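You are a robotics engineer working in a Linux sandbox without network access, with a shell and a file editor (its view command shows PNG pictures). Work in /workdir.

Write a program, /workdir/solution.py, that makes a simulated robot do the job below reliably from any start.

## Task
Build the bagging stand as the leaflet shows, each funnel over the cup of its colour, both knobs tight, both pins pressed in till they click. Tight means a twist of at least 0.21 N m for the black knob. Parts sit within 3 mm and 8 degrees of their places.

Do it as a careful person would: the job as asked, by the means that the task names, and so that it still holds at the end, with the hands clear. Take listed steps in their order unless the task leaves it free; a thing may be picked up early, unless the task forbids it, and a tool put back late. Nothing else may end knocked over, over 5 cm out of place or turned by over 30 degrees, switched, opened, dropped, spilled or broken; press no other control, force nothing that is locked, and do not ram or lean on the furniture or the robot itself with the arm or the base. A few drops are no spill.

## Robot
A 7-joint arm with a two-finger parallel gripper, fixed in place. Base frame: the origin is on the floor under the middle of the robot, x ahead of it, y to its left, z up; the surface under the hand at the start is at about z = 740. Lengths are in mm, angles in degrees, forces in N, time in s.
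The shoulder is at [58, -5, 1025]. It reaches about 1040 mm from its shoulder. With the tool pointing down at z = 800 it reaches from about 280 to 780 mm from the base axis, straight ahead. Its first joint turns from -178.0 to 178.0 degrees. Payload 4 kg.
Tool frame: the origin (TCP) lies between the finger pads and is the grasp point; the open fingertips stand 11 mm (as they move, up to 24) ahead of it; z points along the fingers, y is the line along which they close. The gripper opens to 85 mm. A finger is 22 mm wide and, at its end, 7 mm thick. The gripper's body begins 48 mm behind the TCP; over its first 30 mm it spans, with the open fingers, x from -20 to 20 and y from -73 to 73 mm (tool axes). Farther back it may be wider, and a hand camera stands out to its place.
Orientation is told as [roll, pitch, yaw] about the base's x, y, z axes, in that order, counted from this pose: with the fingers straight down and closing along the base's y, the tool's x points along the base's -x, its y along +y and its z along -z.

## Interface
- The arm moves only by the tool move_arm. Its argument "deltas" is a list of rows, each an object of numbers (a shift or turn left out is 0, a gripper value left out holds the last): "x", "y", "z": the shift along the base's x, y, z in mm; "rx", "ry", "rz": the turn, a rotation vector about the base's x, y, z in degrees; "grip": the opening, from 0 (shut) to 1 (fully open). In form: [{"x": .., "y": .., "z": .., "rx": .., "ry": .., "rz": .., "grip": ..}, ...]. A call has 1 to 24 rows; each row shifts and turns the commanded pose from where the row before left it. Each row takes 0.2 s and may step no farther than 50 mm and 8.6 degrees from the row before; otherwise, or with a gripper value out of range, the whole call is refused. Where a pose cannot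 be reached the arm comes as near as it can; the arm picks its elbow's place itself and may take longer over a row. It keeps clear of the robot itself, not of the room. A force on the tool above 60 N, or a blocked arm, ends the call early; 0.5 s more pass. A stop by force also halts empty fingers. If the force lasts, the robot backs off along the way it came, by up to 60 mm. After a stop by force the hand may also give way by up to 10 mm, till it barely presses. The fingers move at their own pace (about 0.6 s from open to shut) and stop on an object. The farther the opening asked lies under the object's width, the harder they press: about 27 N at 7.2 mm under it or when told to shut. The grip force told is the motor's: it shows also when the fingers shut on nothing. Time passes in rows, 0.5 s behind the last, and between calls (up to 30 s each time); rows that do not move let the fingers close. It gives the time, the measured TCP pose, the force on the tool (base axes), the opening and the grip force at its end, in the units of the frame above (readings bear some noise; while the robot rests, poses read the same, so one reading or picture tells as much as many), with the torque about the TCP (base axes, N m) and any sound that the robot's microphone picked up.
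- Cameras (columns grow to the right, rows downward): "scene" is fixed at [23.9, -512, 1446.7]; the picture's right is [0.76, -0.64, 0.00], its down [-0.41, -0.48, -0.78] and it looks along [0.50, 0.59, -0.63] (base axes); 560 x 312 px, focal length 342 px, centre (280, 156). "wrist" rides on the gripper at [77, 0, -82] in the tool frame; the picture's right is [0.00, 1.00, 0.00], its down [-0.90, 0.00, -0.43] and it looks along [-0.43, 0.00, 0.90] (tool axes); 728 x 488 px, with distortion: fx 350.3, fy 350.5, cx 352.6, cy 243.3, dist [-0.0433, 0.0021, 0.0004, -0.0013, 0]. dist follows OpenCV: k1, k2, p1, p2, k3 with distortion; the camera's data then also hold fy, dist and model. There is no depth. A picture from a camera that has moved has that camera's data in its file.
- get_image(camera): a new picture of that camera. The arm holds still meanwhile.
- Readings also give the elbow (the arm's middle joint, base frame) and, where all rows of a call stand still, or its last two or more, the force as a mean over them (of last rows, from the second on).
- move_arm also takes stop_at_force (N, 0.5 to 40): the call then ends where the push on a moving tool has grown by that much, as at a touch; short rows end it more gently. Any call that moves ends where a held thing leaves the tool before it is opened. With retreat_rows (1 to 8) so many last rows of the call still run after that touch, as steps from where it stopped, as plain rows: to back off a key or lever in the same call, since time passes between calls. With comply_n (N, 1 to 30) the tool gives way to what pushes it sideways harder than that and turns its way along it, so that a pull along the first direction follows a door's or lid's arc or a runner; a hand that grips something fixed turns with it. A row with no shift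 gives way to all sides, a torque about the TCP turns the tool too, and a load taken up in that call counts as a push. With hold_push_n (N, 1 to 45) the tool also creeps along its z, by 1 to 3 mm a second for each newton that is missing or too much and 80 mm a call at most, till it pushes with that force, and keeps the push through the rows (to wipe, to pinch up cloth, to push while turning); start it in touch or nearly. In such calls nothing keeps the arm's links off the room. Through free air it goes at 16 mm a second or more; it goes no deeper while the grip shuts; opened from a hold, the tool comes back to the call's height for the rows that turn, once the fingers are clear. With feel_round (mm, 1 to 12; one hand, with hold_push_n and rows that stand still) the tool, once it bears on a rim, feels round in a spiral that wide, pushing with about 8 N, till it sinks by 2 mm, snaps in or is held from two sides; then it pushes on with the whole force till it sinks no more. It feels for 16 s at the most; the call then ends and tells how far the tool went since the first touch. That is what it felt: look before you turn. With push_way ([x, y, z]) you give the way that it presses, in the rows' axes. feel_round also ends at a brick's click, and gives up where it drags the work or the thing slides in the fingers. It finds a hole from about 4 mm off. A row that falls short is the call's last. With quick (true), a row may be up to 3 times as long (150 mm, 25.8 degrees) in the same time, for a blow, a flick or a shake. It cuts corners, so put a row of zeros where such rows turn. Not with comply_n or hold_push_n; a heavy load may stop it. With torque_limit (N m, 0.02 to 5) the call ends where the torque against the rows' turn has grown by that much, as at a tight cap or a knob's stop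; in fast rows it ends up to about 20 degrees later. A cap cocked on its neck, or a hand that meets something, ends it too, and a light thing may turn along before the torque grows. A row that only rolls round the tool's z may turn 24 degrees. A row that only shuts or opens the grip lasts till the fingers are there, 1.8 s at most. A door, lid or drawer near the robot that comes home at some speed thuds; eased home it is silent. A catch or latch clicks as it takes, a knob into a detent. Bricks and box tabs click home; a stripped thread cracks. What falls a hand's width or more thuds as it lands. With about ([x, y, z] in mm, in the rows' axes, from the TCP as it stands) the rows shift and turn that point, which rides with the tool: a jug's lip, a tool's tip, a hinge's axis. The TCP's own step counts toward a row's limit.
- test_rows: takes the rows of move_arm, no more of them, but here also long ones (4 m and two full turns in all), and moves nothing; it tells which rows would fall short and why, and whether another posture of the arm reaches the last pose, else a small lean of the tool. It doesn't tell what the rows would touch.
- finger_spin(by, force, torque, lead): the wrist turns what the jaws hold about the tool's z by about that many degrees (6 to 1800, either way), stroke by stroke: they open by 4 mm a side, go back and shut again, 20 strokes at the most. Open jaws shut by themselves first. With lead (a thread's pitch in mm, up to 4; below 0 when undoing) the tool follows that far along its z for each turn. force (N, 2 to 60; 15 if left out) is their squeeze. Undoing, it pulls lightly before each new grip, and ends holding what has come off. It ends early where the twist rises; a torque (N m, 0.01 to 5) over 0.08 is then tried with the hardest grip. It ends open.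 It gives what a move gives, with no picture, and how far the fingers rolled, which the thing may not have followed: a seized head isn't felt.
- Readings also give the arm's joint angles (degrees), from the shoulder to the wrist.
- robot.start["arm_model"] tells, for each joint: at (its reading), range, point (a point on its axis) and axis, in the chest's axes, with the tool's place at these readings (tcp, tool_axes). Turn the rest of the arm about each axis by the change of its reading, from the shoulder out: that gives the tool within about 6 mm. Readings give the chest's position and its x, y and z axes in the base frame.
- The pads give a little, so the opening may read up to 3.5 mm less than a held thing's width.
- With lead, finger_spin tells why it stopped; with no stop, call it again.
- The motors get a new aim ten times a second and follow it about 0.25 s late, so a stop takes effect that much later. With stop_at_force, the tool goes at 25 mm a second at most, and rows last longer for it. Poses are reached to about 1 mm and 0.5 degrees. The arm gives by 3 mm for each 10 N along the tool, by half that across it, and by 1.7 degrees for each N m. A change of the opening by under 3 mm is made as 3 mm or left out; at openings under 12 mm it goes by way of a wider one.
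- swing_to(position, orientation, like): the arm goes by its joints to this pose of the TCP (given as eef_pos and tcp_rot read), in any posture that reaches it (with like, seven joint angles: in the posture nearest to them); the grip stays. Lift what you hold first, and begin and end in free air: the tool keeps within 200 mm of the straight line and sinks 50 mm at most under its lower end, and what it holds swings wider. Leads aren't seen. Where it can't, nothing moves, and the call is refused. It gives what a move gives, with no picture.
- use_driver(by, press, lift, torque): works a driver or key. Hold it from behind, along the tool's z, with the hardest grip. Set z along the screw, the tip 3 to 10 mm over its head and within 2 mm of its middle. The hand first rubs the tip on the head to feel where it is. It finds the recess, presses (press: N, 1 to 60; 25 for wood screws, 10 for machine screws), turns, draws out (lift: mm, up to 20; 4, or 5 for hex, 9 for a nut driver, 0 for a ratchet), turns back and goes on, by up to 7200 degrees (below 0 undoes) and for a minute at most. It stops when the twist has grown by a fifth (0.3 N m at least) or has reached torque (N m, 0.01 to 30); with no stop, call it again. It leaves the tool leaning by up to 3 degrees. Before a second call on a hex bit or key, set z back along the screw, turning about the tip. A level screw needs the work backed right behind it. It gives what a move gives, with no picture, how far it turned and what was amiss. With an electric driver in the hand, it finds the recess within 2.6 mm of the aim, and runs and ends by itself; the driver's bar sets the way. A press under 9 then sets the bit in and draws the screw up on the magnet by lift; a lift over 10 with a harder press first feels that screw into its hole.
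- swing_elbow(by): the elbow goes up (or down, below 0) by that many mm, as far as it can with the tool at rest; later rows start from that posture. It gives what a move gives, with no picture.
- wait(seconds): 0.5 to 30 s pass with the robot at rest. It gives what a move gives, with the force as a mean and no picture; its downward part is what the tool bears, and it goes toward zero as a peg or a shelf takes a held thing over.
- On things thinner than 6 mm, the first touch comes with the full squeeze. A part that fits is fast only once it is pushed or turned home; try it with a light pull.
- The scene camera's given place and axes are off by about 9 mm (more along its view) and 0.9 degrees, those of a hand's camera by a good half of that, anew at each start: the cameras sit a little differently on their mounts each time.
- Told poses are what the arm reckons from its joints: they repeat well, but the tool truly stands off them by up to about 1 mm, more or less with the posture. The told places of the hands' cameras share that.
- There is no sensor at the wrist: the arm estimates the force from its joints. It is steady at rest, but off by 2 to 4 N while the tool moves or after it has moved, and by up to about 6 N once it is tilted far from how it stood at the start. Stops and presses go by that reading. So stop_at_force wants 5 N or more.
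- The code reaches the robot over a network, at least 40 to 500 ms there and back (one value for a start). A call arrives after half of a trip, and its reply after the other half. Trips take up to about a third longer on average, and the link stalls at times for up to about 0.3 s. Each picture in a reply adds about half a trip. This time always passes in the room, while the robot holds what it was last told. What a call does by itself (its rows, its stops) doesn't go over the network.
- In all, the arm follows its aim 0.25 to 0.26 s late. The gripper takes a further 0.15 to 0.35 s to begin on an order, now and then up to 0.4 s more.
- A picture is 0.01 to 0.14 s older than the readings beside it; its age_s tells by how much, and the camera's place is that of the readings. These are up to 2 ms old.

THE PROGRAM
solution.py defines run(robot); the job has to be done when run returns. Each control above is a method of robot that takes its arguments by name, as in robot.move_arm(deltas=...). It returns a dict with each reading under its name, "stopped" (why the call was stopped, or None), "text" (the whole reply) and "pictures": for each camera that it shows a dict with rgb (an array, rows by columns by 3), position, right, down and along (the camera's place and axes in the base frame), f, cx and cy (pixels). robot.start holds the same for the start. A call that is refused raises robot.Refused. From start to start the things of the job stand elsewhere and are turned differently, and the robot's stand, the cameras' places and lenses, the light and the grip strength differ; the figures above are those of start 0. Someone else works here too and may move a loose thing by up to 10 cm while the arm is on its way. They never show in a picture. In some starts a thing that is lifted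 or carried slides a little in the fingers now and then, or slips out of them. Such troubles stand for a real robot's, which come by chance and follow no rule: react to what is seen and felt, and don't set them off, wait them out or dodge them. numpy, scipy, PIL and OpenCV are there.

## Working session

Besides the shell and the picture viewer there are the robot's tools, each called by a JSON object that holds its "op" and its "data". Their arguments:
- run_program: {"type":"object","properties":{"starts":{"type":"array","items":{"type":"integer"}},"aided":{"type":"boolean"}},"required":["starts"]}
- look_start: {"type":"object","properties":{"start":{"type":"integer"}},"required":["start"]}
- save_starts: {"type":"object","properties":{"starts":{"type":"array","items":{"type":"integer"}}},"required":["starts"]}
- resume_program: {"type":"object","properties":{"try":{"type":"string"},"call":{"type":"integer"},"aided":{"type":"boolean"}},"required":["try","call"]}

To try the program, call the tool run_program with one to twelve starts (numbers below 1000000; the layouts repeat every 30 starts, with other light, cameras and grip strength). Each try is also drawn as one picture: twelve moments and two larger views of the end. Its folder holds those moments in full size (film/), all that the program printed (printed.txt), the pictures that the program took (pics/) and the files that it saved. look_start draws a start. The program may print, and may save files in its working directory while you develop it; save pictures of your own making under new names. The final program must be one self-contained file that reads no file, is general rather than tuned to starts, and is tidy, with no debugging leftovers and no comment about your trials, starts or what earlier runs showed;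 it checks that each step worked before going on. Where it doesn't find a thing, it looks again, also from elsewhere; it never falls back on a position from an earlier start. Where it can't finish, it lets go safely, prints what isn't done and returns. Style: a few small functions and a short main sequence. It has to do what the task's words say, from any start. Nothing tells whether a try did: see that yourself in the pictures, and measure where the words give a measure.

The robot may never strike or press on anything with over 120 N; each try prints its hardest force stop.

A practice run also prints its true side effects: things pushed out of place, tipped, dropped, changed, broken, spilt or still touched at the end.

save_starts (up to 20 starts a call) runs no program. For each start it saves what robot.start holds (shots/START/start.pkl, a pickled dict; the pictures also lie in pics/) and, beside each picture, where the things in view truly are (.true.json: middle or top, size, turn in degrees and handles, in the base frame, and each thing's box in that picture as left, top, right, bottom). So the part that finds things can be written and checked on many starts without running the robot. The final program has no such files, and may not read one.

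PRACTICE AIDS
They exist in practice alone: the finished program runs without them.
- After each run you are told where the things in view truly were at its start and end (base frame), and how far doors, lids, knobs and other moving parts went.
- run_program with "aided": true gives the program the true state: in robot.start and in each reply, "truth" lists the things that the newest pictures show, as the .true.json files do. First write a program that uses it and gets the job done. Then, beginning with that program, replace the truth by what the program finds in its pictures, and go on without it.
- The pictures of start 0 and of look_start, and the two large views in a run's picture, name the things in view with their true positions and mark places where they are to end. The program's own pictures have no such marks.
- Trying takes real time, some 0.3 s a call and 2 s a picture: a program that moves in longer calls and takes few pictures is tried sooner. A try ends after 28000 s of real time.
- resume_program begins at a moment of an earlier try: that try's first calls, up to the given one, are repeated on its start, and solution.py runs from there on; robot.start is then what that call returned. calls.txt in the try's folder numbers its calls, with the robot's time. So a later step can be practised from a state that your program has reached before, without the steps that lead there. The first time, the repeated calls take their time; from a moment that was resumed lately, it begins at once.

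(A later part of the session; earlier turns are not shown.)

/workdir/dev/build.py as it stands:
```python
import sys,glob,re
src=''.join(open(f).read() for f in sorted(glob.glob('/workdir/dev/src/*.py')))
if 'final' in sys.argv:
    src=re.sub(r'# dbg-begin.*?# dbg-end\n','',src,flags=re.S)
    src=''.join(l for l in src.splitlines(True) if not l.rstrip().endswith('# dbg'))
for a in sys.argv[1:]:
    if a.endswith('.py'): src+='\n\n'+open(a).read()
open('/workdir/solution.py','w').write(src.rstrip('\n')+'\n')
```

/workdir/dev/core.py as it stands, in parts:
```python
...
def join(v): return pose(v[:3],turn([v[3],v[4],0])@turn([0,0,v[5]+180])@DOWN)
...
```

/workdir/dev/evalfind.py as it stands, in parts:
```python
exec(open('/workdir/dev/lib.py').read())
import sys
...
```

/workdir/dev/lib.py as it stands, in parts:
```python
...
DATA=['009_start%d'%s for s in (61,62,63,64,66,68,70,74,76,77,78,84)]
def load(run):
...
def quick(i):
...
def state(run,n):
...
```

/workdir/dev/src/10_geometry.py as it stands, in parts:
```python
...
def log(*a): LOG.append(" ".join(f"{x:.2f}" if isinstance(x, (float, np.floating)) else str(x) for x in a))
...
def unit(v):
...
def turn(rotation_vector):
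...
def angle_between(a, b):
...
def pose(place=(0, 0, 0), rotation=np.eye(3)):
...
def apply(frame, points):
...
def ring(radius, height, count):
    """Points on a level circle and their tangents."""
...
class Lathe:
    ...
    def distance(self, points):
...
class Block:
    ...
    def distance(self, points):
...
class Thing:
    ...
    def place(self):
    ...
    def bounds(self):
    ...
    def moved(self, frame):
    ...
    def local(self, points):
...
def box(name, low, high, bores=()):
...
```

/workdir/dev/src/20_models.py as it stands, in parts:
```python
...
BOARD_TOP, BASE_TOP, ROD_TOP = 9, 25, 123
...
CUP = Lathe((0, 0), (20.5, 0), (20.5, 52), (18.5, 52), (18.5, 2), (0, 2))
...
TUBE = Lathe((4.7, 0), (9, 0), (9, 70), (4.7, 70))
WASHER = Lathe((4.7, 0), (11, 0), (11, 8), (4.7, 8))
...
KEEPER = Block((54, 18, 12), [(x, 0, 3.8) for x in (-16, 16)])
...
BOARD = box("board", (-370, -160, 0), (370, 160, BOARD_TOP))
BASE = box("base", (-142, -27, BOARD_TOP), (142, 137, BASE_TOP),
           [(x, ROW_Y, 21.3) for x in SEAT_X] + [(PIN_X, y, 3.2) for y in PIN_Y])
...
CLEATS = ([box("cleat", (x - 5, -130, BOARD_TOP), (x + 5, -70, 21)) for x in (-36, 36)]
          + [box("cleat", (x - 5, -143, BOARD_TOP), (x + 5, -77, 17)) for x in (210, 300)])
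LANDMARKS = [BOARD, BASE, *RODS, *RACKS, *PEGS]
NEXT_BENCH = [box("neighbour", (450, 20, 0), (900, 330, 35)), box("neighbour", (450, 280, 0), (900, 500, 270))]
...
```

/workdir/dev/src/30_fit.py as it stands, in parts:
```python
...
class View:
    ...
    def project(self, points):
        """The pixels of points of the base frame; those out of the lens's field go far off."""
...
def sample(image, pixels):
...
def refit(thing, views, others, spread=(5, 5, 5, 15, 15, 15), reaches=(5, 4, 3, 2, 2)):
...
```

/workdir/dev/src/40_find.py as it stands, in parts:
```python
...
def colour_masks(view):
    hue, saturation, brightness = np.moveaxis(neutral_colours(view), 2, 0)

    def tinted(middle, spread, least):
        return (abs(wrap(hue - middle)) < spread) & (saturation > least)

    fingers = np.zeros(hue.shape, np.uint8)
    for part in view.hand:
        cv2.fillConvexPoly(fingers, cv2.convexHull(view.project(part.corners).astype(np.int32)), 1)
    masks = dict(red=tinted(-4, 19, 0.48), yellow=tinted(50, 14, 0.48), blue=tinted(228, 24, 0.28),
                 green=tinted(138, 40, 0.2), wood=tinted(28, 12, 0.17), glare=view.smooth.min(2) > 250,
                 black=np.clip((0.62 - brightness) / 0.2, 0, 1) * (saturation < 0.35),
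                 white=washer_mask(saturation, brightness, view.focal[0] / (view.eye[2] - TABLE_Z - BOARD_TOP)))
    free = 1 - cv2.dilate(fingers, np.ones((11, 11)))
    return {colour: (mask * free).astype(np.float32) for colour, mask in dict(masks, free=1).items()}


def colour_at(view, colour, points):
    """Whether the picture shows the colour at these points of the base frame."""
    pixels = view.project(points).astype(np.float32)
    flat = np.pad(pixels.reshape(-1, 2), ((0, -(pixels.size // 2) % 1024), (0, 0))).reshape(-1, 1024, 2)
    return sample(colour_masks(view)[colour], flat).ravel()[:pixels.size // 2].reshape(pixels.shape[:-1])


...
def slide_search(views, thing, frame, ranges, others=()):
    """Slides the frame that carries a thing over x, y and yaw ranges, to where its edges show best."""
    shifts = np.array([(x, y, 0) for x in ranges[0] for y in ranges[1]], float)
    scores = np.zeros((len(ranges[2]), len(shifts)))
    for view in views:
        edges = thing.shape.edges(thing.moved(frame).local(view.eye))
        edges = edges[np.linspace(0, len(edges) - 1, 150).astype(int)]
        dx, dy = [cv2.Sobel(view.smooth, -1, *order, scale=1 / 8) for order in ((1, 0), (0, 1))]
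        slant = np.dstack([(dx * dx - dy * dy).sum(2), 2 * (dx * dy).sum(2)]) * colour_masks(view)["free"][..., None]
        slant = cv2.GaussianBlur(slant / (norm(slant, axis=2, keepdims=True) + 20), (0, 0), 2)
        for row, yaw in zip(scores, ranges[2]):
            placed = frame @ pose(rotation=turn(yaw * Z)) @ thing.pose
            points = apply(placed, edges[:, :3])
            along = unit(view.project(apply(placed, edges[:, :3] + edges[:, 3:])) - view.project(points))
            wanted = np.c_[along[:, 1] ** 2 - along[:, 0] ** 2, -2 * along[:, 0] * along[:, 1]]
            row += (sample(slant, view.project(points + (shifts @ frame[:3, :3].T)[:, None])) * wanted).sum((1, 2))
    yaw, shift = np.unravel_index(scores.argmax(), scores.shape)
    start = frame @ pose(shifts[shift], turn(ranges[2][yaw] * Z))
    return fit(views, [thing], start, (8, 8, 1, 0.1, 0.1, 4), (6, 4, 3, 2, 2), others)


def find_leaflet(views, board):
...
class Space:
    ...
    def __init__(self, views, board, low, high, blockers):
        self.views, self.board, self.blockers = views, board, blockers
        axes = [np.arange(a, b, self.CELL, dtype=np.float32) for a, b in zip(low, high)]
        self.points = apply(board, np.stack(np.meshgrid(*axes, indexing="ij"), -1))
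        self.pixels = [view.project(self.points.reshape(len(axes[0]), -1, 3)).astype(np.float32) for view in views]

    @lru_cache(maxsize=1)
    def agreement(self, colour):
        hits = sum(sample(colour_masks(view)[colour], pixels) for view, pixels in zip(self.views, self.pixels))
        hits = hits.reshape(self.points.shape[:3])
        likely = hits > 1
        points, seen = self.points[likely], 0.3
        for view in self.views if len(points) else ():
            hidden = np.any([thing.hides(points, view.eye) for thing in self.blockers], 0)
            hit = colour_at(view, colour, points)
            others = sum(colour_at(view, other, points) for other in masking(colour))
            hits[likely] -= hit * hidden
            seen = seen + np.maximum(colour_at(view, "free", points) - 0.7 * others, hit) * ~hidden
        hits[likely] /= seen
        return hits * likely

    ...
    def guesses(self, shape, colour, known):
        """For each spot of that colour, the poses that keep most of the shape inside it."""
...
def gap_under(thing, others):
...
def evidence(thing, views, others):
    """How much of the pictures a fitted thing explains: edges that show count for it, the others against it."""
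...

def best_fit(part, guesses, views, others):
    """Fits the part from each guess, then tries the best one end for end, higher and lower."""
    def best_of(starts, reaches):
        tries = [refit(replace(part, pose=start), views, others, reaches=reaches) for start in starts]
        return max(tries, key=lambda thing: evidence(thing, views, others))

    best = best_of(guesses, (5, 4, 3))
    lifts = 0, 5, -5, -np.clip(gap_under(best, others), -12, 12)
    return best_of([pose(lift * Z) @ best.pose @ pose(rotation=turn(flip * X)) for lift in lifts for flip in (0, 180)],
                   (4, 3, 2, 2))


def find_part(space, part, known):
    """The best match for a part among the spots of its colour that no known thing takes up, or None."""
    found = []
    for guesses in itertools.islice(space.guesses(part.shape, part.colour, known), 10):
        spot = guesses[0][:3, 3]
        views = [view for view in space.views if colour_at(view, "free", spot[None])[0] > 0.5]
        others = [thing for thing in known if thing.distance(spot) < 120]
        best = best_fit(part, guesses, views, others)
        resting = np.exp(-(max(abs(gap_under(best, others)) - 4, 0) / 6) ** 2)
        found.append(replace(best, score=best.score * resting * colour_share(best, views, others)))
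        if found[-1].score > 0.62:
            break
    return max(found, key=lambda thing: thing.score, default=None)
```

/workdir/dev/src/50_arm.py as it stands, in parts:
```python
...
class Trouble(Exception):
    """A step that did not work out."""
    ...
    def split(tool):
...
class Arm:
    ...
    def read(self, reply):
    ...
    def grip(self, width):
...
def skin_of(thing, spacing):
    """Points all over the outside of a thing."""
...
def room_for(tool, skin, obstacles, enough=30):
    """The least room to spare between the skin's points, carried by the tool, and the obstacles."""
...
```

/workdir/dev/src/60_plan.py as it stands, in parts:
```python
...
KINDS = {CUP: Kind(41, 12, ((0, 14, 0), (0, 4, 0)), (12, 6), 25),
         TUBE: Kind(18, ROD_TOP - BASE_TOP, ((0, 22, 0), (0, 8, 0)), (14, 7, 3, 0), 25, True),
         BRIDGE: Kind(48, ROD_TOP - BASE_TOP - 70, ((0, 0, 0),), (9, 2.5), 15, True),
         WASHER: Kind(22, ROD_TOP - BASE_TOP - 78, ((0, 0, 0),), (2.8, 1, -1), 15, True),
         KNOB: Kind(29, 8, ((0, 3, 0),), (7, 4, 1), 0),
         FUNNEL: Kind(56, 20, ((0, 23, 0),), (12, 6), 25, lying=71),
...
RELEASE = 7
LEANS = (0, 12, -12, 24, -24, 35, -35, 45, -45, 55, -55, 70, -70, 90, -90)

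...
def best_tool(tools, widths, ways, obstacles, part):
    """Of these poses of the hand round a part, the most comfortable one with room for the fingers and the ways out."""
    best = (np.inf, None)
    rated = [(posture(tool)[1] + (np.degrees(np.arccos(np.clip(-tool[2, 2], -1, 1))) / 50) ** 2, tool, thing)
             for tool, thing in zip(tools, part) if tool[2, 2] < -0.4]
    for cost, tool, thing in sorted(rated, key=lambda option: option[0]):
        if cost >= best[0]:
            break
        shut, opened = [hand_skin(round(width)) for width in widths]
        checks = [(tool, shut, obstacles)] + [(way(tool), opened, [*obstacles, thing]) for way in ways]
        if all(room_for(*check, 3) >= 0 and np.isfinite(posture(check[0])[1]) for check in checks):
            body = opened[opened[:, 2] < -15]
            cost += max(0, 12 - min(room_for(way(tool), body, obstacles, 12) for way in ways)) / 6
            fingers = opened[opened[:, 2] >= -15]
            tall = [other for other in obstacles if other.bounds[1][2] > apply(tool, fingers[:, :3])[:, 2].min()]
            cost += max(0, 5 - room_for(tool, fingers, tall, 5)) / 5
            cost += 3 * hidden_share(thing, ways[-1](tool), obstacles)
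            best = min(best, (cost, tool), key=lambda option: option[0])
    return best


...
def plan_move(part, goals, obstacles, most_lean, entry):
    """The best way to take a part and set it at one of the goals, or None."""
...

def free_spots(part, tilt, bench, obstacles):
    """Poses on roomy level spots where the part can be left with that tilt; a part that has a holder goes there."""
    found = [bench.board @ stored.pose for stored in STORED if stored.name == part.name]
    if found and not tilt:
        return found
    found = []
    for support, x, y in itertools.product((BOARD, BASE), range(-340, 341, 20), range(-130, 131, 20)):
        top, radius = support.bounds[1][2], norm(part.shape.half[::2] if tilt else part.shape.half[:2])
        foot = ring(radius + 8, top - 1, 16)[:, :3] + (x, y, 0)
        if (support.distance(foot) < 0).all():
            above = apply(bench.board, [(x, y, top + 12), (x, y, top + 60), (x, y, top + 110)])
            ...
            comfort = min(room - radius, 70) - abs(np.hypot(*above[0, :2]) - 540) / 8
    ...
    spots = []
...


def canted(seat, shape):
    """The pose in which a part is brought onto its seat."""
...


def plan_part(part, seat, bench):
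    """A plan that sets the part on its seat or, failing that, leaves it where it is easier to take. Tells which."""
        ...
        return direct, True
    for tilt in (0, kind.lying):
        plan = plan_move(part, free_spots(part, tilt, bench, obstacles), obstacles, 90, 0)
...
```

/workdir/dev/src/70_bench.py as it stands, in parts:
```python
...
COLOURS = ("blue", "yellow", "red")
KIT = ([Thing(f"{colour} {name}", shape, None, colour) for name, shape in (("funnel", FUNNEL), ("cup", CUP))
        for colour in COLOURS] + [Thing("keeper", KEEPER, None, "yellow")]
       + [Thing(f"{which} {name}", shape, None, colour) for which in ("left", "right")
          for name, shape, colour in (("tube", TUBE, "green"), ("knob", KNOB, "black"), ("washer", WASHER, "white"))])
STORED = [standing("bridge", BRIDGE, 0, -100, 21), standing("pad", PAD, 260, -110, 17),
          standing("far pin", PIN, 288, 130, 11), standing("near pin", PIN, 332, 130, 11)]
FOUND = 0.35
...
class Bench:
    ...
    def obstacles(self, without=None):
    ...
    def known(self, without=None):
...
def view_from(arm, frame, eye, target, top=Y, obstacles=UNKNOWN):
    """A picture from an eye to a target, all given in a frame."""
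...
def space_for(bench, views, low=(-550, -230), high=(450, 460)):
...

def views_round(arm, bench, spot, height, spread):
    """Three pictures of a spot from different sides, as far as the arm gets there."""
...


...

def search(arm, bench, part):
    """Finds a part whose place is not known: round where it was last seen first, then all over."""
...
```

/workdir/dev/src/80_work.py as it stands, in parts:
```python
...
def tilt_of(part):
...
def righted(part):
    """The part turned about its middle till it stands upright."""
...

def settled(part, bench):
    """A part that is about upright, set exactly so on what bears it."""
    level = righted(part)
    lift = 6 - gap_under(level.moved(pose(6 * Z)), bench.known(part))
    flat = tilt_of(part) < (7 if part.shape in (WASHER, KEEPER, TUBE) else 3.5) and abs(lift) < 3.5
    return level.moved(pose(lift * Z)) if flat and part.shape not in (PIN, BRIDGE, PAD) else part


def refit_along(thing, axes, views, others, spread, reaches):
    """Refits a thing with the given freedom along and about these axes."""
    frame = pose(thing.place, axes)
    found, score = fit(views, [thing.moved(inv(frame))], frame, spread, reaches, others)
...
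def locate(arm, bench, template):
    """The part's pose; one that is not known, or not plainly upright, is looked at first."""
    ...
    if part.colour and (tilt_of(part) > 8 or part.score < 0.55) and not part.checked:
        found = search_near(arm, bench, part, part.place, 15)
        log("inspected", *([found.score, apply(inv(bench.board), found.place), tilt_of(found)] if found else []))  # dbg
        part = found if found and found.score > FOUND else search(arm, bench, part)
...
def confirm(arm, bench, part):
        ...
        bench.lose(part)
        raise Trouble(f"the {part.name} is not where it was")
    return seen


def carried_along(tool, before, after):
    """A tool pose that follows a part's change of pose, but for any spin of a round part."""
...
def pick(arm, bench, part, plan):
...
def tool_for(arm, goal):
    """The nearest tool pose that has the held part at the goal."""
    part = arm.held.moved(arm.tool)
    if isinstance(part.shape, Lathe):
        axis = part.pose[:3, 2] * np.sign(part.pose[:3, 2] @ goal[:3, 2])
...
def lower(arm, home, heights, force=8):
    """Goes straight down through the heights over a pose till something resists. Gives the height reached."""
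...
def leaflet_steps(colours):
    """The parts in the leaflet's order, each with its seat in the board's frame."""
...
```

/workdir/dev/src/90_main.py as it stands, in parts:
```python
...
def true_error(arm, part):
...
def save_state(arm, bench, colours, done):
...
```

```bash
cd /workdir && cat > dev/ed.py <<'E'
def sub(p,a,b,n=1):
    s=open(p).read(); assert s.count(a)>=1,(p,a); open(p,'w').write(s.replace(a,b) if n==0 else s.replace(a,b,n))
def cut(p,a,b,new):
    s=open(p).read(); i=s.index(a); j=s.index(b,i) if b else len(s); open(p,'w').write(s[:i]+new+s[j:])
G,MO,FI,F,A,P,B,W,M=['/workdir/dev/src/%s.py'%n for n in ('10_geometry','20_models','30_fit','40_find','50_arm','60_plan','70_bench','80_work','90_main')]
E
python - <<'E'
exec(open('/workdir/dev/ed.py').read())
cut(F,'def best_fit','def find_part','''def flipped(part):
    return replace(part, pose=part.pose @ pose(rotation=turn(180 * X)))


def mouth_first(cup, views):
    """The cup with its z out of its mouth: the end whose inside looks darker than its rim."""
    def hollowness(end):
        rings = apply(end.pose, [ring(radius, CUP.half[2], 24)[:, :3] for radius in (19.5, 16)])
        facing = [view for view in views if angle_between(view.eye - rings[0].mean(0), end.pose[:3, 2]) < 68
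                  and colour_at(view, "free", rings).mean() > 0.8]
        shades = [np.log(sample(view.smooth, view.project(rings)).max(2) + 10) for view in facing]
        log("hollow", [round(float(np.median(rim - inside)), 2) for rim, inside in shades]) if len(views) < 6 else 0  # dbg
        return sum(np.median(rim - inside) - 0.2 for rim, inside in shades)

    return max((cup, flipped(cup)), key=hollowness)


def best_fit(part, guesses, views, others):
    """Fits the part from each guess, then tries the best one end for end, higher and lower."""
    def best_of(starts, reaches):
        tries = [refit(replace(part, pose=start), views, others, reaches=reaches) for start in starts]
        return max(tries, key=lambda thing: evidence(thing, views, others))

    close = any(norm(view.eye - guesses[0][:3, 3]) < 280 for view in views)
    best = best_of(guesses, (9, 7, 5, 4, 3) if close else (5, 4, 3))
    lifts = 0, 5, -5, -np.clip(gap_under(best, others), -12, 12)
    best = best_of([pose(lift * Z) @ end.pose for lift in lifts for end in (best, flipped(best))], (4, 3, 2, 2))
    return mouth_first(best, views) if part.shape is CUP else best


''')
sub(F,'''        spot = guesses[0][:3, 3]
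''','''        spot = guesses[0][:3, 3]
        guesses += [part.pose] if part.pose is not None and norm(part.place - spot) < 25 else []
''')
cut(P,'def free_spots','def canted','''def roomy_spots(bench, obstacles):
    """The few spots on the base or the board with most room round them, each with what it lies on and what stands up."""
    found = []
    for support in (BASE, BOARD):
        top = support.bounds[1][2]
        spots = np.array([(x, y, top) for x in range(-340, 341, 10) for y in range(-130, 131, 10)])
        spots = spots[(abs(support.local(spots)) < support.shape.half + (-35, -35, 1)).all(1)]
        higher = [thing for thing in obstacles if thing.bounds[1][2] > bench.board[2, 3] + top + 2]
        above = apply(bench.board, spots + np.array([12, 60, 110])[:, None, None] * Z)
        rooms = np.min([thing.distance(above).min(0) for thing in higher], 0)
        comforts = np.minimum(rooms, 90) - abs(norm(above[0, :, :2], axis=1) - 540) / 8
        found += [(comfort, spot, support, higher) for comfort, spot, room in zip(comforts, spots, rooms) if room > 30]
    chosen = []
    for _, *option in sorted(found, key=lambda option: -option[0]):
        chosen += [option] if len(chosen) < 4 and all(norm(option[0] - other[0]) > 60 for other in chosen) else []
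    return chosen


def free_spots(part, tilt, bench, obstacles):
    """Poses in which the part can be left with that tilt; one that has a holder goes there."""
    found = [bench.board @ stored.pose for stored in STORED if stored.name == part.name and not tilt]
    ways = [turn(yaw * Z) @ turn(tilt * Y) for yaw in (range(0, 360, 45) if tilt else (0, 90))]
    skin = np.pad(skin_of(replace(part, pose=np.eye(4)), 8), ((0, 0), (0, 1)))
    for (spot, support, higher), way in itertools.product([] if found else roomy_spots(bench, obstacles), ways):
        there = pose(spot - (part.shape.hull @ way.T)[:, 2].min() * Z, way)
        foot = apply(there, part.shape.hull * 1.15) * (1, 1, 0) + (spot[2] - 4) * Z
        if np.mean(support.distance(foot) < 0) > 0.97 and room_for(bench.board @ there, skin, higher) > 12:
            found.append(bench.board @ there)
    return found


''')
cut(P,'    for tilt in (0, kind.lying):',None,'''    upright = free_spots(part, 0, bench, obstacles)
    plan = plan_move(part, upright, obstacles, 90, 0)
    if not plan:
        lying = free_spots(part, kind.lying, bench, obstacles)
        handy = (goal for goal in lying if plan_move(replace(part, pose=goal), upright, obstacles, 90, 0))
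        plan = plan_move(part, list(itertools.islice(handy, 6)) or lying, obstacles, 90, 0)
    if not plan:
        raise Trouble(f"found no way to take the {part.name}")
    return plan, False


''')
sub(P,'((0, 22, 0), (0, 8, 0)), (14, 7, 3, 0)','((0, 22, 0), (0, 8, 0), (0, -8, 0)), (14, 7, 3, 0)')
sub(P,'LEANS = (0, 12, -12, 24, -24, 35, -35, 45, -45, 55, -55, 70, -70, 90, -90)','LEANS = sorted({side * lean for lean in (0, 12, 24, 35, 45, 55, 66, 78, 90) for side in (-1, 1)})')
cut(B,'def views_round','def search(','''def views_round(arm, bench, spot, height, spread, along=None):
    """Pictures of a spot from three sides, and from both ends of a level way along, as far as the arm gets there."""
    frame, views = pose(spot, turn(np.degrees(np.arctan2(spot[1], spot[0])) * Z)), []
    stands = [(spread * np.array(side), (0, 0, 0)) for side in ((-0.3, 1, 0), (0.4, 0, 0), (-0.3, -1, 0))]
    for way in () if along is None else unit(along * (1, 1, 0)) @ frame[:3, :3] * [[1], [-1]]:
        stands.append((160 * way, 70 * way))
    for eye, target in stands:
        for rise in (0, 60, 120):
            try:
                views.append(view_from(arm, frame, eye + (height + rise) * Z, target, X, bench.obstacles()))
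                break
            except Trouble:
                continue
    return views


def search_near(arm, bench, part, spot, reach, along=None):
    """Looks for a part within that reach of a spot."""
    views = views_round(arm, bench, spot, 200 + reach, 60 + 0.3 * reach, along)
    middle = apply(inv(bench.board), spot)[:2]
    return find_part(space_for(bench, views, middle - reach - 45, middle + reach + 45), part, bench.known(part))


''')
sub(W,'''        found = search_near(arm, bench, part, part.place, 15)
''','''        lying_cup = part.shape is CUP and 50 < tilt_of(part) < 130
        found = search_near(arm, bench, part, part.place, 15, part.pose[:3, 2] if lying_cup else None)
''')
sub(W,'''        raise Trouble(f"the {part.name} is not where it was")
''','''        raise Trouble(f"the {part.name} is not where it was")
    if part.shape is CUP and mouth_first(seen, [view]) is not seen:
        bench.parts[part.name] = flipped(seen)
        raise Trouble(f"the {part.name} lies the other way round")
''')
sub(W,'''    part = arm.held.moved(arm.tool)
    arm.grip(KINDS[part.shape].width + RELEASE)''','''    part = replace(arm.held.moved(arm.tool), checked=False)
    arm.grip(KINDS[part.shape].width + RELEASE)''')
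E
cat > /tmp/t.py <<'E'
exec(open('/workdir/dev/lib.py').read())
def chain(bench,name,seat):
    out=[]; part=settled(bench.parts[name],bench)
    for _ in range(4):
        t=time.time()
        try: plan,direct=plan_part(part,bench.board@seat,bench)
        except Trouble as e: out.append('NONE'); break
        g=replace(part,pose=plan.goal)
        out.append(f"{'seat' if direct else apply(inv(bench.board),g.place).round()} T{tilt_of(g):.0f} c{plan.cost:.1f} lean {angle_between(plan.pick[:3,2],-Z):.0f}>{angle_between(plan.place[:3,2],-Z):.0f} {time.time()-t:.0f}s")
        if direct: break
        part=bench.parts[name]=g
    return out
for run,n,k in (('021_start32',3,3),('021_start37',0,0),('021_start37',2,2)):
    d,bench=state(run,n); part,seat=leaflet_steps(d['colours'])[k]
    print(part.name,chain(bench,part.name,seat))
E
python /tmp/t.py
```

```text
left tube ['[100.  20.  60.] T0 c12.7 lean 54>66 3s', 'seat T0 c1.7 lean 0>0 7s']
blue cup ['[50. 30. 51.] T0 c7.5 lean 36>55 1s', 'seat T0 c0.1 lean 0>0 0s']
red cup ['[90. 10. 45.] T90 c4.3 lean 13>12 17s', 'seat T0 c6.4 lean 66>24 0s']
```

```bash
cd /workdir && sed -i 's/if tool\[2, 2\] < -0.4\]/if tool[2, 2] < -0.53]/' dev/src/60_plan.py && python /tmp/t.py && cat > dev/x3.py <<'E'
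for p in KIT:
    try:
        p=locate(arm,bench,p); arm.truth=robot.start['truth']; log('located',p.name,p.score,apply(inv(bench.board),p.place).round(),angle_between(p.pose[:3,2],Z),true_error(arm,p))
    except Trouble as e: log('TROUBLE',e)
save_state(arm,bench,colours,99)
E
echo "dict(stop=0,then='/workdir/dev/x3.py')" > options.txt && python dev/build.py
```

```text
left tube ['[-40.  10.  34.] T90 c5.5 lean 21>0 19s', '[40. 10. 60.] T0 c6.7 lean 45>45 2s', 'seat T0 c1.7 lean 0>0 6s']
blue cup ['[50. 30. 51.] T0 c7.5 lean 36>55 1s', 'seat T0 c0.1 lean 0>0 0s']
red cup ['[90. 10. 45.] T90 c4.3 lean 13>12 13s', '[90. 10. 51.] T0 c4.3 lean 55>35 3s', 'seat T0 c0.1 lean 0>0 0s']
```

{"op": "run_program", "data": {"starts": [91,94,96,100,104,106,107,108,114,118], "aided": true}}

```text
start 91: the program did not end by itself; ended at 48 s after 29 calls; force stops 0; side effects: none; picture: runs/022_start91/film.png
truly, at the start (base frame, mm): funnel bridge middle [410.0, 30.0, 765.0], turned -90.0 degrees; blue catch cup middle [540.0, 235.0, 777.0], turned -90.0 degrees; blue stand funnel middle [707.0, 380.0, 770.0], turned -32.0 degrees; yellow catch cup middle [630.0, 235.0, 777.0], turned -90.0 degrees; yellow stand funnel middle [484.0, 375.0, 779.0], turned -51.0 degrees; red catch cup middle [385.0, 249.0, 775.0], turned -23.0 degrees; red stand funnel middle [361.0, 373.0, 779.0], turned -74.0 degrees; spacer tube middle [795.0, -203.0, 775.0], turned -17.0 degrees; thick washer middle [675.0, -341.0, 749.0], turned -65.0 degrees; spacer tube middle [855.0, -230.0, 775.0], turned 146.0 degrees; thick washer middle [745.0, -225.0, 744.0], turned -64.0 degrees; bag pad middle [400.0, -230.0, 762.0], turned -90.0 degrees; brass keeper bar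 middle [585.0, -352.0, 752.0], turned -8.0 degrees; black knob middle [584.0, -247.0, 758.0], turned -44.0 degrees; black knob middle [528.0, -354.0, 752.0], turned -134.0 degrees; bag pin middle [640.0, -258.0, 777.0], turned -90.0 degrees
truly, at the end (base frame, mm): funnel bridge middle [410.0, 30.0, 765.0], turned -90.0 degrees; blue catch cup middle [540.0, 235.0, 777.0], turned -90.0 degrees; blue stand funnel middle [707.0, 380.0, 770.0], turned -32.0 degrees; yellow catch cup middle [630.0, 235.0, 777.0], turned -90.0 degrees; yellow stand funnel middle [484.0, 375.0, 779.0], turned -51.0 degrees; red catch cup middle [385.0, 249.0, 775.0], turned -23.0 degrees; red stand funnel middle [361.0, 373.0, 779.0], turned -74.0 degrees; spacer tube middle [795.0, -203.0, 775.0], turned -17.0 degrees; thick washer middle [675.0, -341.0, 749.0], turned -65.0 degrees; spacer tube middle [855.0, -230.0, 775.0], turned 146.0 degrees; thick washer middle [745.0, -225.0, 744.0], turned -64.0 degrees; bag pad middle [400.0, -230.0, 762.0], turned -90.0 degrees; brass keeper bar middle [585.0, -352.0, 752.0], turned -8.0 degrees; black knob middle [584.0, -247.0, 758.0], turned -44.0 degrees; black knob middle [528.0, -354.0, 752.0], turned -134.0 degrees; bag pin middle [640.0, -258.0, 777.0], turned -90.0 degrees

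start 94: the simulator could not run this start; take another

start 96: the simulator could not run this start; take another

start 100: the program did not end by itself; ended at 41 s after 29 calls; force stops 0; side effects: none; picture: runs/022_start100/film.png
truly, at the start (base frame, mm): funnel bridge middle [304.0, 276.0, 765.0], turned -45.0 degrees; blue catch cup middle [115.0, 383.0, 775.0], turned 37.0 degrees; blue stand funnel middle [330.0, 708.0, 770.0], turned 46.0 degrees; yellow catch cup middle [315.0, 576.0, 777.0], turned -45.0 degrees; yellow stand funnel middle [32.0, 468.0, 779.0], turned -114.0 degrees; red catch cup middle [28.0, 593.0, 760.0], turned -134.0 degrees; red stand funnel middle [157.0, 693.0, 761.0], turned -55.0 degrees; spacer tube middle [641.0, 303.0, 784.0], turned -101.0 degrees; thick washer middle [584.0, 370.0, 750.0], turned 131.0 degrees; spacer tube middle [735.0, 251.0, 775.0], turned -147.0 degrees; bag pad middle [481.0, 85.0, 762.0], turned -45.0 degrees; brass keeper bar middle [351.0, 128.0, 751.0], turned -118.0 degrees; black knob middle [287.0, 195.0, 752.0], turned 170.0 degrees; bag pin middle [670.0, 235.0, 777.0], turned -45.0 degrees; bag pin middle [701.0, 204.0, 777.0], turned -45.0 degrees; stand base middle [414.0, 385.0, 806.0], turned -45.0 degrees
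truly, at the end (base frame, mm): funnel bridge middle [304.0, 276.0, 765.0], turned -45.0 degrees; blue catch cup middle [115.0, 383.0, 775.0], turned 37.0 degrees; blue stand funnel middle [330.0, 708.0, 770.0], turned 46.0 degrees; yellow catch cup middle [315.0, 576.0, 777.0], turned -45.0 degrees; yellow stand funnel middle [32.0, 468.0, 779.0], turned -114.0 degrees; red catch cup middle [28.0, 593.0, 760.0], turned -134.0 degrees; red stand funnel middle [157.0, 693.0, 761.0], turned -55.0 degrees; spacer tube middle [641.0, 303.0, 784.0], turned -101.0 degrees; thick washer middle [584.0, 370.0, 750.0], turned 131.0 degrees; bag pad middle [481.0, 85.0, 762.0], turned -45.0 degrees; brass keeper bar middle [351.0, 128.0, 751.0], turned -118.0 degrees; black knob middle [287.0, 195.0, 752.0], turned 170.0 degrees; stand base middle [414.0, 385.0, 806.0], turned -45.0 degrees; bagging stand work board middle [375.0, 346.0, 755.0], turned -45.0 degrees; bagging stand leaflet middle [619.0, 580.0, 873.0], turned -49.0 degrees

start 104: the program did not end by itself; ended at 46 s after 29 calls; force stops 0; side effects: none; picture: runs/022_start104/film.png
truly, at the start (base frame, mm): funnel bridge middle [304.0, 276.0, 765.0], turned -45.0 degrees; blue catch cup middle [251.0, 513.0, 777.0], turned -45.0 degrees; blue stand funnel middle [228.0, 764.0, 761.0], turned -168.0 degrees; yellow catch cup middle [315.0, 576.0, 777.0], turned -45.0 degrees; yellow stand funnel middle [106.0, 467.0, 780.0], turned -60.0 degrees; red catch cup middle [149.0, 377.0, 775.0], turned -159.0 degrees; red stand funnel middle [146.0, 624.0, 779.0], turned -128.0 degrees; spacer tube middle [681.0, 152.0, 784.0], turned 82.0 degrees; thick washer middle [696.0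, 258.0, 750.0], turned -151.0 degrees; spacer tube middle [614.0, 201.0, 784.0], turned -6.0 degrees; thick washer middle [609.0, 319.0, 753.0], turned -46.0 degrees; bag pad middle [481.0, 85.0, 762.0], turned -45.0 degrees; brass keeper bar middle [622.0, 56.0, 750.0], turned 136.0 degrees; black knob middle [767.0, 217.0, 754.0], turned 133.0 degrees; black knob middle [513.0, 190.0, 758.0], turned 173.0 degrees; bag pin middle [670.0, 235.0, 777.0], turned -45.0 degrees
truly, at the end (base frame, mm): funnel bridge middle [304.0, 276.0, 765.0], turned -45.0 degrees; blue catch cup middle [251.0, 513.0, 777.0], turned -45.0 degrees; blue stand funnel middle [228.0, 764.0, 761.0], turned -168.0 degrees; yellow catch cup middle [315.0, 576.0, 777.0], turned -45.0 degrees; yellow stand funnel middle [106.0, 467.0, 780.0], turned -60.0 degrees; red catch cup middle [149.0, 377.0, 775.0], turned -159.0 degrees; red stand funnel middle [146.0, 624.0, 779.0], turned -128.0 degrees; spacer tube middle [681.0, 152.0, 784.0], turned 82.0 degrees; thick washer middle [696.0, 258.0, 750.0], turned -151.0 degrees; spacer tube middle [614.0, 201.0, 784.0], turned -6.0 degrees; thick washer middle [609.0, 319.0, 753.0], turned -46.0 degrees; bag pad middle [481.0, 85.0, 762.0], turned -45.0 degrees; brass keeper bar middle [622.0, 56.0, 750.0], turned 136.0 degrees; black knob middle [767.0, 217.0, 754.0], turned 133.0 degrees; black knob middle [513.0, 190.0, 758.0], turned 173.0 degrees; bag pin middle [670.0, 235.0, 777.0], turned -45.0 degrees

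start 106: the program ran to its end; ended at 158 s after 58 calls; force stops 0; side effects: none; picture: runs/022_start106/film.png
truly, at the start (base frame, mm): funnel bridge middle [410.0, 130.0, 765.0], turned -90.0 degrees; blue catch cup middle [540.0, 335.0, 777.0], turned -90.0 degrees; blue stand funnel middle [625.0, 338.0, 781.0], turned -51.0 degrees; yellow catch cup middle [699.0, 484.0, 766.0], turned 2.0 degrees; yellow stand funnel middle [457.0, 389.0, 779.0], turned 97.0 degrees; red catch cup middle [502.0, 549.0, 761.0], turned -174.0 degrees; red stand funnel middle [364.0, 425.0, 779.0], turned -70.0 degrees; spacer tube middle [619.0, -37.0, 784.0], turned -108.0 degrees; thick washer middle [612.0, -110.0, 753.0], turned -68.0 degrees; spacer tube middle [848.0, -99.0, 775.0], turned 64.0 degrees; thick washer middle [684.0, -168.0, 744.0], turned 174.0 degrees; bag pad middle [400.0, -130.0, 762.0], turned -90.0 degrees; brass keeper bar middle [469.0, -143.0, 755.0], turned 37.0 degrees; black knob middle [617.0, -248.0, 753.0], turned 147.0 degrees; black knob middle [509.0, -248.0, 753.0], turned -32.0 degrees; bag pin middle [640.0, -158.0, 777.0], turned -90.0 degrees
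truly, at the end (base frame, mm): funnel bridge middle [410.0, 130.0, 765.0], turned -90.0 degrees; blue catch cup middle [540.0, 335.0, 777.0], turned -90.0 degrees; blue stand funnel middle [625.0, 338.0, 781.0], turned -51.0 degrees; yellow catch cup middle [699.0, 484.0, 766.0], turned 2.0 degrees; yellow stand funnel middle [457.0, 389.0, 779.0], turned 97.0 degrees; red catch cup middle [502.0, 549.0, 761.0], turned -174.0 degrees; red stand funnel middle [364.0, 425.0, 779.0], turned -70.0 degrees; spacer tube middle [619.0, -37.0, 784.0], turned -108.0 degrees; thick washer middle [612.0, -110.0, 753.0], turned -68.0 degrees; spacer tube middle [848.0, -99.0, 775.0], turned 64.0 degrees; thick washer middle [684.0, -168.0, 744.0], turned 174.0 degrees; bag pad middle [400.0, -130.0, 762.0], turned -90.0 degrees; brass keeper bar middle [469.0, -143.0, 755.0], turned 37.0 degrees; black knob middle [617.0, -248.0, 753.0], turned 147.0 degrees; black knob middle [509.0, -248.0, 753.0], turned -32.0 degrees; bag pin middle [640.0, -158.0, 777.0], turned -90.0 degrees

start 107: the simulator could not run this start; take another

start 108: the simulator could not run this start; take another

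start 114: the program did not end by itself; ended at 42 s after 31 calls; force stops 0; side effects: none; picture: runs/022_start114/film.png
truly, at the start (base frame, mm): funnel bridge middle [339.0, 240.0, 765.0], turned -45.0 degrees; blue catch cup middle [286.0, 477.0, 777.0], turned -45.0 degrees; blue stand funnel middle [230.0, 696.0, 761.0], turned 8.0 degrees; yellow catch cup middle [381.0, 656.0, 766.0], turned -71.0 degrees; yellow stand funnel middle [172.0, 353.0, 779.0], turned -175.0 degrees; red catch cup middle [81.0, 530.0, 771.0], turned 15.0 degrees; red stand funnel middle [219.0, 544.0, 781.0], turned -45.0 degrees; spacer tube middle [815.0, 137.0, 758.0], turned -87.0 degrees; thick washer middle [641.0, 206.0, 753.0], turned 0.0 degrees; spacer tube middle [663.0, 261.0, 784.0], turned 100.0 degrees; thick washer middle [709.0, 118.0, 753.0], turned -51.0 degrees; bag pad middle [516.0, 50.0, 762.0], turned -45.0 degrees; brass keeper bar middle [585.0, 156.0, 755.0], turned 1.0 degrees; black knob middle [751.0, 236.0, 749.0], turned 173.0 degrees; black knob middle [614.0, 54.0, 758.0], turned -119.0 degrees; bag pin middle [706.0, 199.0, 777.0], turned -45.0 degrees
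truly, at the end (base frame, mm): funnel bridge middle [339.0, 240.0, 765.0], turned -45.0 degrees; blue catch cup middle [286.0, 477.0, 777.0], turned -45.0 degrees; blue stand funnel middle [230.0, 696.0, 761.0], turned 8.0 degrees; yellow catch cup middle [381.0, 656.0, 766.0], turned -71.0 degrees; yellow stand funnel middle [172.0, 353.0, 779.0], turned -175.0 degrees; red catch cup middle [81.0, 530.0, 771.0], turned 15.0 degrees; red stand funnel middle [219.0, 544.0, 781.0], turned -45.0 degrees; spacer tube middle [815.0, 137.0, 758.0], turned -87.0 degrees; thick washer middle [641.0, 206.0, 753.0], turned 0.0 degrees; spacer tube middle [663.0, 261.0, 784.0], turned 100.0 degrees; thick washer middle [709.0, 118.0, 753.0], turned -51.0 degrees; bag pad middle [516.0, 50.0, 762.0], turned -45.0 degrees; brass keeper bar middle [585.0, 156.0, 755.0], turned 1.0 degrees; black knob middle [751.0, 236.0, 749.0], turned 173.0 degrees; black knob middle [614.0, 54.0, 758.0], turned -119.0 degrees; stand base middle [449.0, 350.0, 806.0], turned -45.0 degrees

start 118: the simulator could not run this start; take another
```

```bash
cd /workdir; free -m; cat /sys/fs/cgroup/memory.max /sys/fs/cgroup/memory.events /sys/fs/cgroup/memory.peak 2>/dev/null; nproc; ls runs/022_start91; cat runs/022_start91/printed.txt; tail -3 runs/022_start91/calls.txt; grep -v '^#' runs/022_start106/log.txt | tail -32 | cut -c1-120; df -h /workdir | tail -1; du -sh runs
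```

```text
               total        used        free      shared  buff/cache   available
Mem:            3984         329        3702          13         154        3655
Swap:              0           0           0
2
calls.txt
film
film.png
pics
printed.txt
solution.py
27 42.2 s get_image
28 47.7 s move_arm
29 48.1 s get_image
right knob 0.75 [378.12  -0.59  12.62] 51.28
right washer 0.68 [239.71 102.03  13.05] 1.49
=== state0 at call 34 time 56.30 real 696
located blue funnel 0.75 [-208.  115.   45.] 0.00 | truth [ 0.6  0.3 -3.9] tilt 0
located yellow funnel 0.76 [-259.  -53.   41.] 0.00 | truth [ 0.5 -0.1 -2. ] tilt 0
located red funnel 0.72 [-295. -146.   39.] 0.00 | truth [ 0.5  0.  -0.1] tilt 0
located blue cup 0.75 [-205.   30.   37.] 0.55 | truth [0.5 0.  0.2] tilt 0
located yellow cup 0.56 [-353.  188.   26.] 0.00 | truth [ 1.1  0.7 -0.1] tilt 0
hollow [0.56]
hollow [0.18]
hollow [0.56]
hollow [0.18]
hollow [0.56]
hollow [0.18]
hollow [0.56]
hollow [0.18]
hollow [0.56]
hollow [0.18]
hollow [0.56]
hollow [0.18]
inspected 0.58 [-418.34   -7.06   20.46] 91.46
located red cup 0.58 [-418.   -7.   20.] 91.46 | truth [-0.4  0.6  0.4] tilt 90
located keeper 0.71 [273. -41.  15.] 0.00 | truth [ 0.3 -0.2 -0.1] tilt 0
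located left tube 0.68 [229. 338.  35.] 0.00 | truth [-0.1 -0.4 -0.1] tilt 0
inspected 0.75 [378.05 106.16  11.52] 49.39
located left knob 0.75 [378. 106.  12.] 49.39 | truth [ 1.2 -0.   1.3] tilt 49
located left washer 0.64 [298. 174.   8.] 0.00 | truth [ 0.7 -0.4 -4.2] tilt 0
located right tube 0.58 [167. 109.  44.] 0.00 | truth [ 0.6 -0.2 -0.1] tilt 0
inspected 0.77 [377.71  -0.89  13.39] 51.79
located right knob 0.77 [378.  -1.  13.] 51.79 | truth [ 0.2 -0.3 -0.5] tilt 51
located right washer 0.68 [240. 102.  13.] 0.00 | truth [ 0.4 -0.4 -0.1] tilt 0
=== state99 at call 58 time 157.40 real 762
/dev/vda        252G  2.2G   80G   3% /
653M	runs
```

```bash
cd /workdir && dmesg 2>/dev/null | grep -i -E 'oom|killed' | tail -4; cat > /tmp/m.py <<'E'
exec(open('/workdir/dev/lib.py').read())
import resource
d,V,B,C=quick(0); V=[v for v in V if v.tag=='survey']
print('loaded',resource.getrusage(0).ru_maxrss//1024,len(V))
t=time.time()
bench=Bench(B); bench.leaflet,_=find_leaflet(V[-6:],B); bench.parts={p.name:p.moved(B) for p in STORED}
space=space_for(bench,V); print('space',resource.getrusage(0).ru_maxrss//1024,time.time()-t)
for part in KIT:
    f=find_part(space,part,bench.known()); bench.parts[part.name]=f; print(round(f.score,2),apply(inv(B),f.place).round(),end=' ')
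print('\ndone',resource.getrusage(0).ru_maxrss//1024,time.time()-t)
E
python /tmp/m.py
python - <<'E'
exec(open('/workdir/dev/ed.py').read())
sub(F,'''    return {colour: (mask * free).astype(np.float32) for colour, mask in dict(masks, free=1).items()}''',
'''    return {colour: (255.0 * mask * free).astype(np.uint8) for colour, mask in dict(masks, free=1).items()}''')
sub(F,'''.ravel()[:pixels.size // 2].reshape(pixels.shape[:-1])''','''.ravel()[:pixels.size // 2].reshape(pixels.shape[:-1]) / 255''')
sub(F,'''* colour_masks(view)["free"][..., None]''','''* (colour_masks(view)["free"][..., None] > 0)''')
sub(F,'''        self.points = apply(board, np.stack(np.meshgrid(*axes, indexing="ij"), -1))
        self.pixels = [view.project(self.points.reshape(len(axes[0]), -1, 3)).astype(np.float32) for view in views]
''','''        layers = np.stack(np.meshgrid(*axes, indexing="ij"), -1)
        self.points = np.array([apply(board, layer).astype(np.float32) for layer in layers])
        self.pixels = [np.array([view.project(layer.reshape(-1, 3)).round().astype(np.int16) for layer in self.points])
                       for view in views]
''')
sub(F,'''        hits = sum(sample(colour_masks(view)[colour], pixels) for view, pixels in zip(self.views, self.pixels))
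''','''        hits = sum(cv2.remap(colour_masks(view)[colour], pixels, None, cv2.INTER_NEAREST) / np.float32(255)
                   for view, pixels in zip(self.views, self.pixels))
''')
sub(F,'np.median(rim - inside) - 0.2 ','np.median(rim - inside) - 0.28 ')
sub(F,'''        log("hollow", [round(float(np.median(rim - inside)), 2) for rim, inside in shades]) if len(views) < 6 else 0  # dbg
''','''        log("hollow", [round(float(np.median(rim - inside)), 2) for rim, inside in shades]) if 50 < tilt_of(end) < 130 and end.score > .5 else 0  # dbg
''')
cut(W,'def settled','def refit_along','''def settled(part, bench):
    """A part that is about upright, set exactly so on what bears it."""
    if not part.colour or tilt_of(part) > (7 if part.shape in (WASHER, KEEPER, TUBE) else 3.5):
        return part
    levels, others = [righted(part).moved(pose(lift * Z)) for lift in np.arange(4, -4.1, -0.25)], bench.known(part)
    gaps = np.minimum([gap_under(level, others) for level in levels], 0)
    sunk = np.flatnonzero(gaps < gaps[0] - 0.3)
    return levels[max(sunk[0] - 2, 0)] if len(sunk) else part


''')
E
python /tmp/m.py; cat > /tmp/t.py <<'E'
exec(open('/workdir/dev/lib.py').read())
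for run in ('022_start106','021_start37','021_start32'):
    d,bench=state(run,0)
    print([(p.name[:1]+p.name.split()[-1][:3],round(apply(inv(bench.board),p.place)[2],1),round(apply(inv(bench.board),settled(p,bench).place)[2],1)) for p in bench.parts.values() if p.colour])
E
python /tmp/t.py | sed 's/np.float64//g'
```

```text
loaded 172 8
space 716 3.96444034576416
0.8 [-351.  197.   30.] 0.76 [-346.  -26.   38.] 0.74 [-344. -150.   37.] 0.73 [-206.   30.   36.] 0.83 [-205.  120.   35.] 0.7 [-220. -125.   35.] 0.65 [383.  75.  13.] 0.63 [234. 285.  35.] 0.68 [385.  18.  12.] 0.74 [256. 235.   4.] 0.63 [262. 345.  36.] 0.71 [278.  74.  17.] 0.47 [372. 164.  10.] 
done 716 15.23491621017456
loaded 172 8
space 339 3.231522560119629
0.8 [-351.  197.   30.] 0.76 [-346.  -26.   38.] 0.75 [-344. -150.   37.] 0.72 [-206.   30.   36.] 0.82 [-206.  120.   35.] 0.69 [-220. -125.   35.] 0.65 [383.  75.  12.] 0.62 [234. 285.  35.] 0.68 [385.  18.  12.] 0.74 [256. 235.   4.] 0.63 [262. 345.  36.] 0.71 [278.  74.  17.] 0.47 [372. 164.  10.] 
done 419 13.702796936035156
[('bfun', (41.4), (39.1)), ('yfun', (38.6), (39.1)), ('rfun', (39.0), (39.0)), ('bcup', (36.7), (35.2)), ('ycup', (24.8), (26.1)), ('rcup', (19.5), (19.5)), ('kkee', (15.2), (15.2)), ('ltub', (35.0), (35.0)), ('lkno', (12.5), (12.5)), ('lwas', (4.8), (4.1)), ('rtub', (44.2), (44.0)), ('rkno', (12.6), (12.6)), ('rwas', (13.0), (13.0))]
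[('bfun', (30.5), (30.0)), ('yfun', (38.9), (39.2)), ('rfun', (41.0), (41.0)), ('bcup', (19.7), (19.7)), ('ycup', (36.5), (35.0)), ('rcup', (19.7), (19.7)), ('kkee', (14.8), (15.0)), ('ltub', (33.8), (35.1)), ('lkno', (16.8), (18.1)), ('lwas', (12.4), (13.2)), ('rtub', (44.0), (44.0)), ('rkno', (16.9), (18.2)), ('rwas', (5.9), (4.2))]
[('bfun', (29.0), (30.0)), ('yfun', (39.7), (39.2)), ('rfun', (38.3), (39.1)), ('bcup', (37.0), (35.0)), ('ycup', (37.4), (35.1)), ('rcup', (30.9), (30.9)), ('kkee', (14.4), (15.1)), ('ltub', (21.9), (21.9)), ('lkno', (8.5), (9.0)), ('lwas', (4.3), (4.1)), ('rtub', (43.0), (44.0)), ('rkno', (17.3), (18.1)), ('rwas', (11.4), (11.4))]
```

```bash
cd /workdir && python - <<'E'
exec(open('/workdir/dev/ed.py').read())
sub(MO,'''          + [box("cleat", (x - 5, -143, BOARD_TOP), (x + 5, -77, 17)) for x in (210, 300)])''','''          + [box("cleat", (x - 5, -143, BOARD_TOP), (x + 5, -77, 17)) for x in (210, 300)]
          + [box("rack", (-233, -90, BOARD_TOP), (-177, 150, 11))])''')
E
cat > dev/chain.py <<'E'
exec(open('/workdir/dev/lib.py').read())
import sys
def bench_of(i):
    f=f'/workdir/dev/bench{i}.pkl'
    if not os.path.exists(f):
        d,V,B,C=quick(i); V=[v for v in V if v.tag in('survey','cal')]
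        bench=Bench(B); bench.leaflet,_=find_leaflet(V,B); bench.parts={p.name:p.moved(B) for p in STORED}
        space=space_for(bench,V)
        for part in KIT:
            p=find_part(space,part,bench.known())
            if p and p.score>FOUND: bench.parts[part.name]=p
        pickle.dump(dict(board=B,leaflet=bench.leaflet,parts={k:(p.pose,p.score,p.checked) for k,p in bench.parts.items()}),open(f,'wb'))
    d=pickle.load(open(f,'rb')); parts={p.name:p for p in KIT+STORED}
    return Bench(d['board'],d['leaflet'],{k:replace(parts[k],pose=p,score=s,checked=c) for k,(p,s,c) in d['parts'].items()})
def chain(bench,name,seat):
    part=bench.parts[name]=settled(bench.parts[name],bench); out=[f"{name} {apply(inv(bench.board),part.place).round()} T{tilt_of(part):.0f}:"]; worst=0
    for _ in range(4):
        t=time.time()
        try: plan,direct=plan_part(part,bench.board@seat,bench)
        except Trouble as e: out.append('NONE'); worst=99; break
        g=replace(part,pose=plan.goal); worst=max(worst,plan.cost)
        out.append(f"{'seat' if direct else 'T%.0f'%tilt_of(g)} c{plan.cost:.1f} {angle_between(plan.pick[:3,2],-Z):.0f}>{angle_between(plan.place[:3,2],-Z):.0f} {time.time()-t:.0f}s,")
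        if direct: break
        part=bench.parts[name]=g
    return out,worst
def test(bench,title):
    lines=[]
    for part,seat in leaflet_steps(COLOURS):
        if part.name not in bench.parts: lines.append('  missing '+part.name)
        else:
            out,worst=chain(bench,part.name,seat)
            if worst>4.5 or len(out)>2: lines.append('  '+' '.join(out))
        bench.parts[part.name]=replace(part,pose=bench.board@seat)
    print(title,*lines,sep='\n',flush=True)
if __name__=='__main__':
    for i in map(int,sys.argv[1:]): test(bench_of(i),DATA[i])
E
(python dev/chain.py 0 1 2 3 4 5 > /tmp/c1.txt 2>&1 &  python dev/chain.py 6 7 8 9 10 11 > /tmp/c2.txt 2>&1; wait); cat /tmp/c1.txt /tmp/c2.txt
```

```text
Still running in the background as job /tmp/bash_jobs.1000/dbeaf7288f61 (pid 20346).
```

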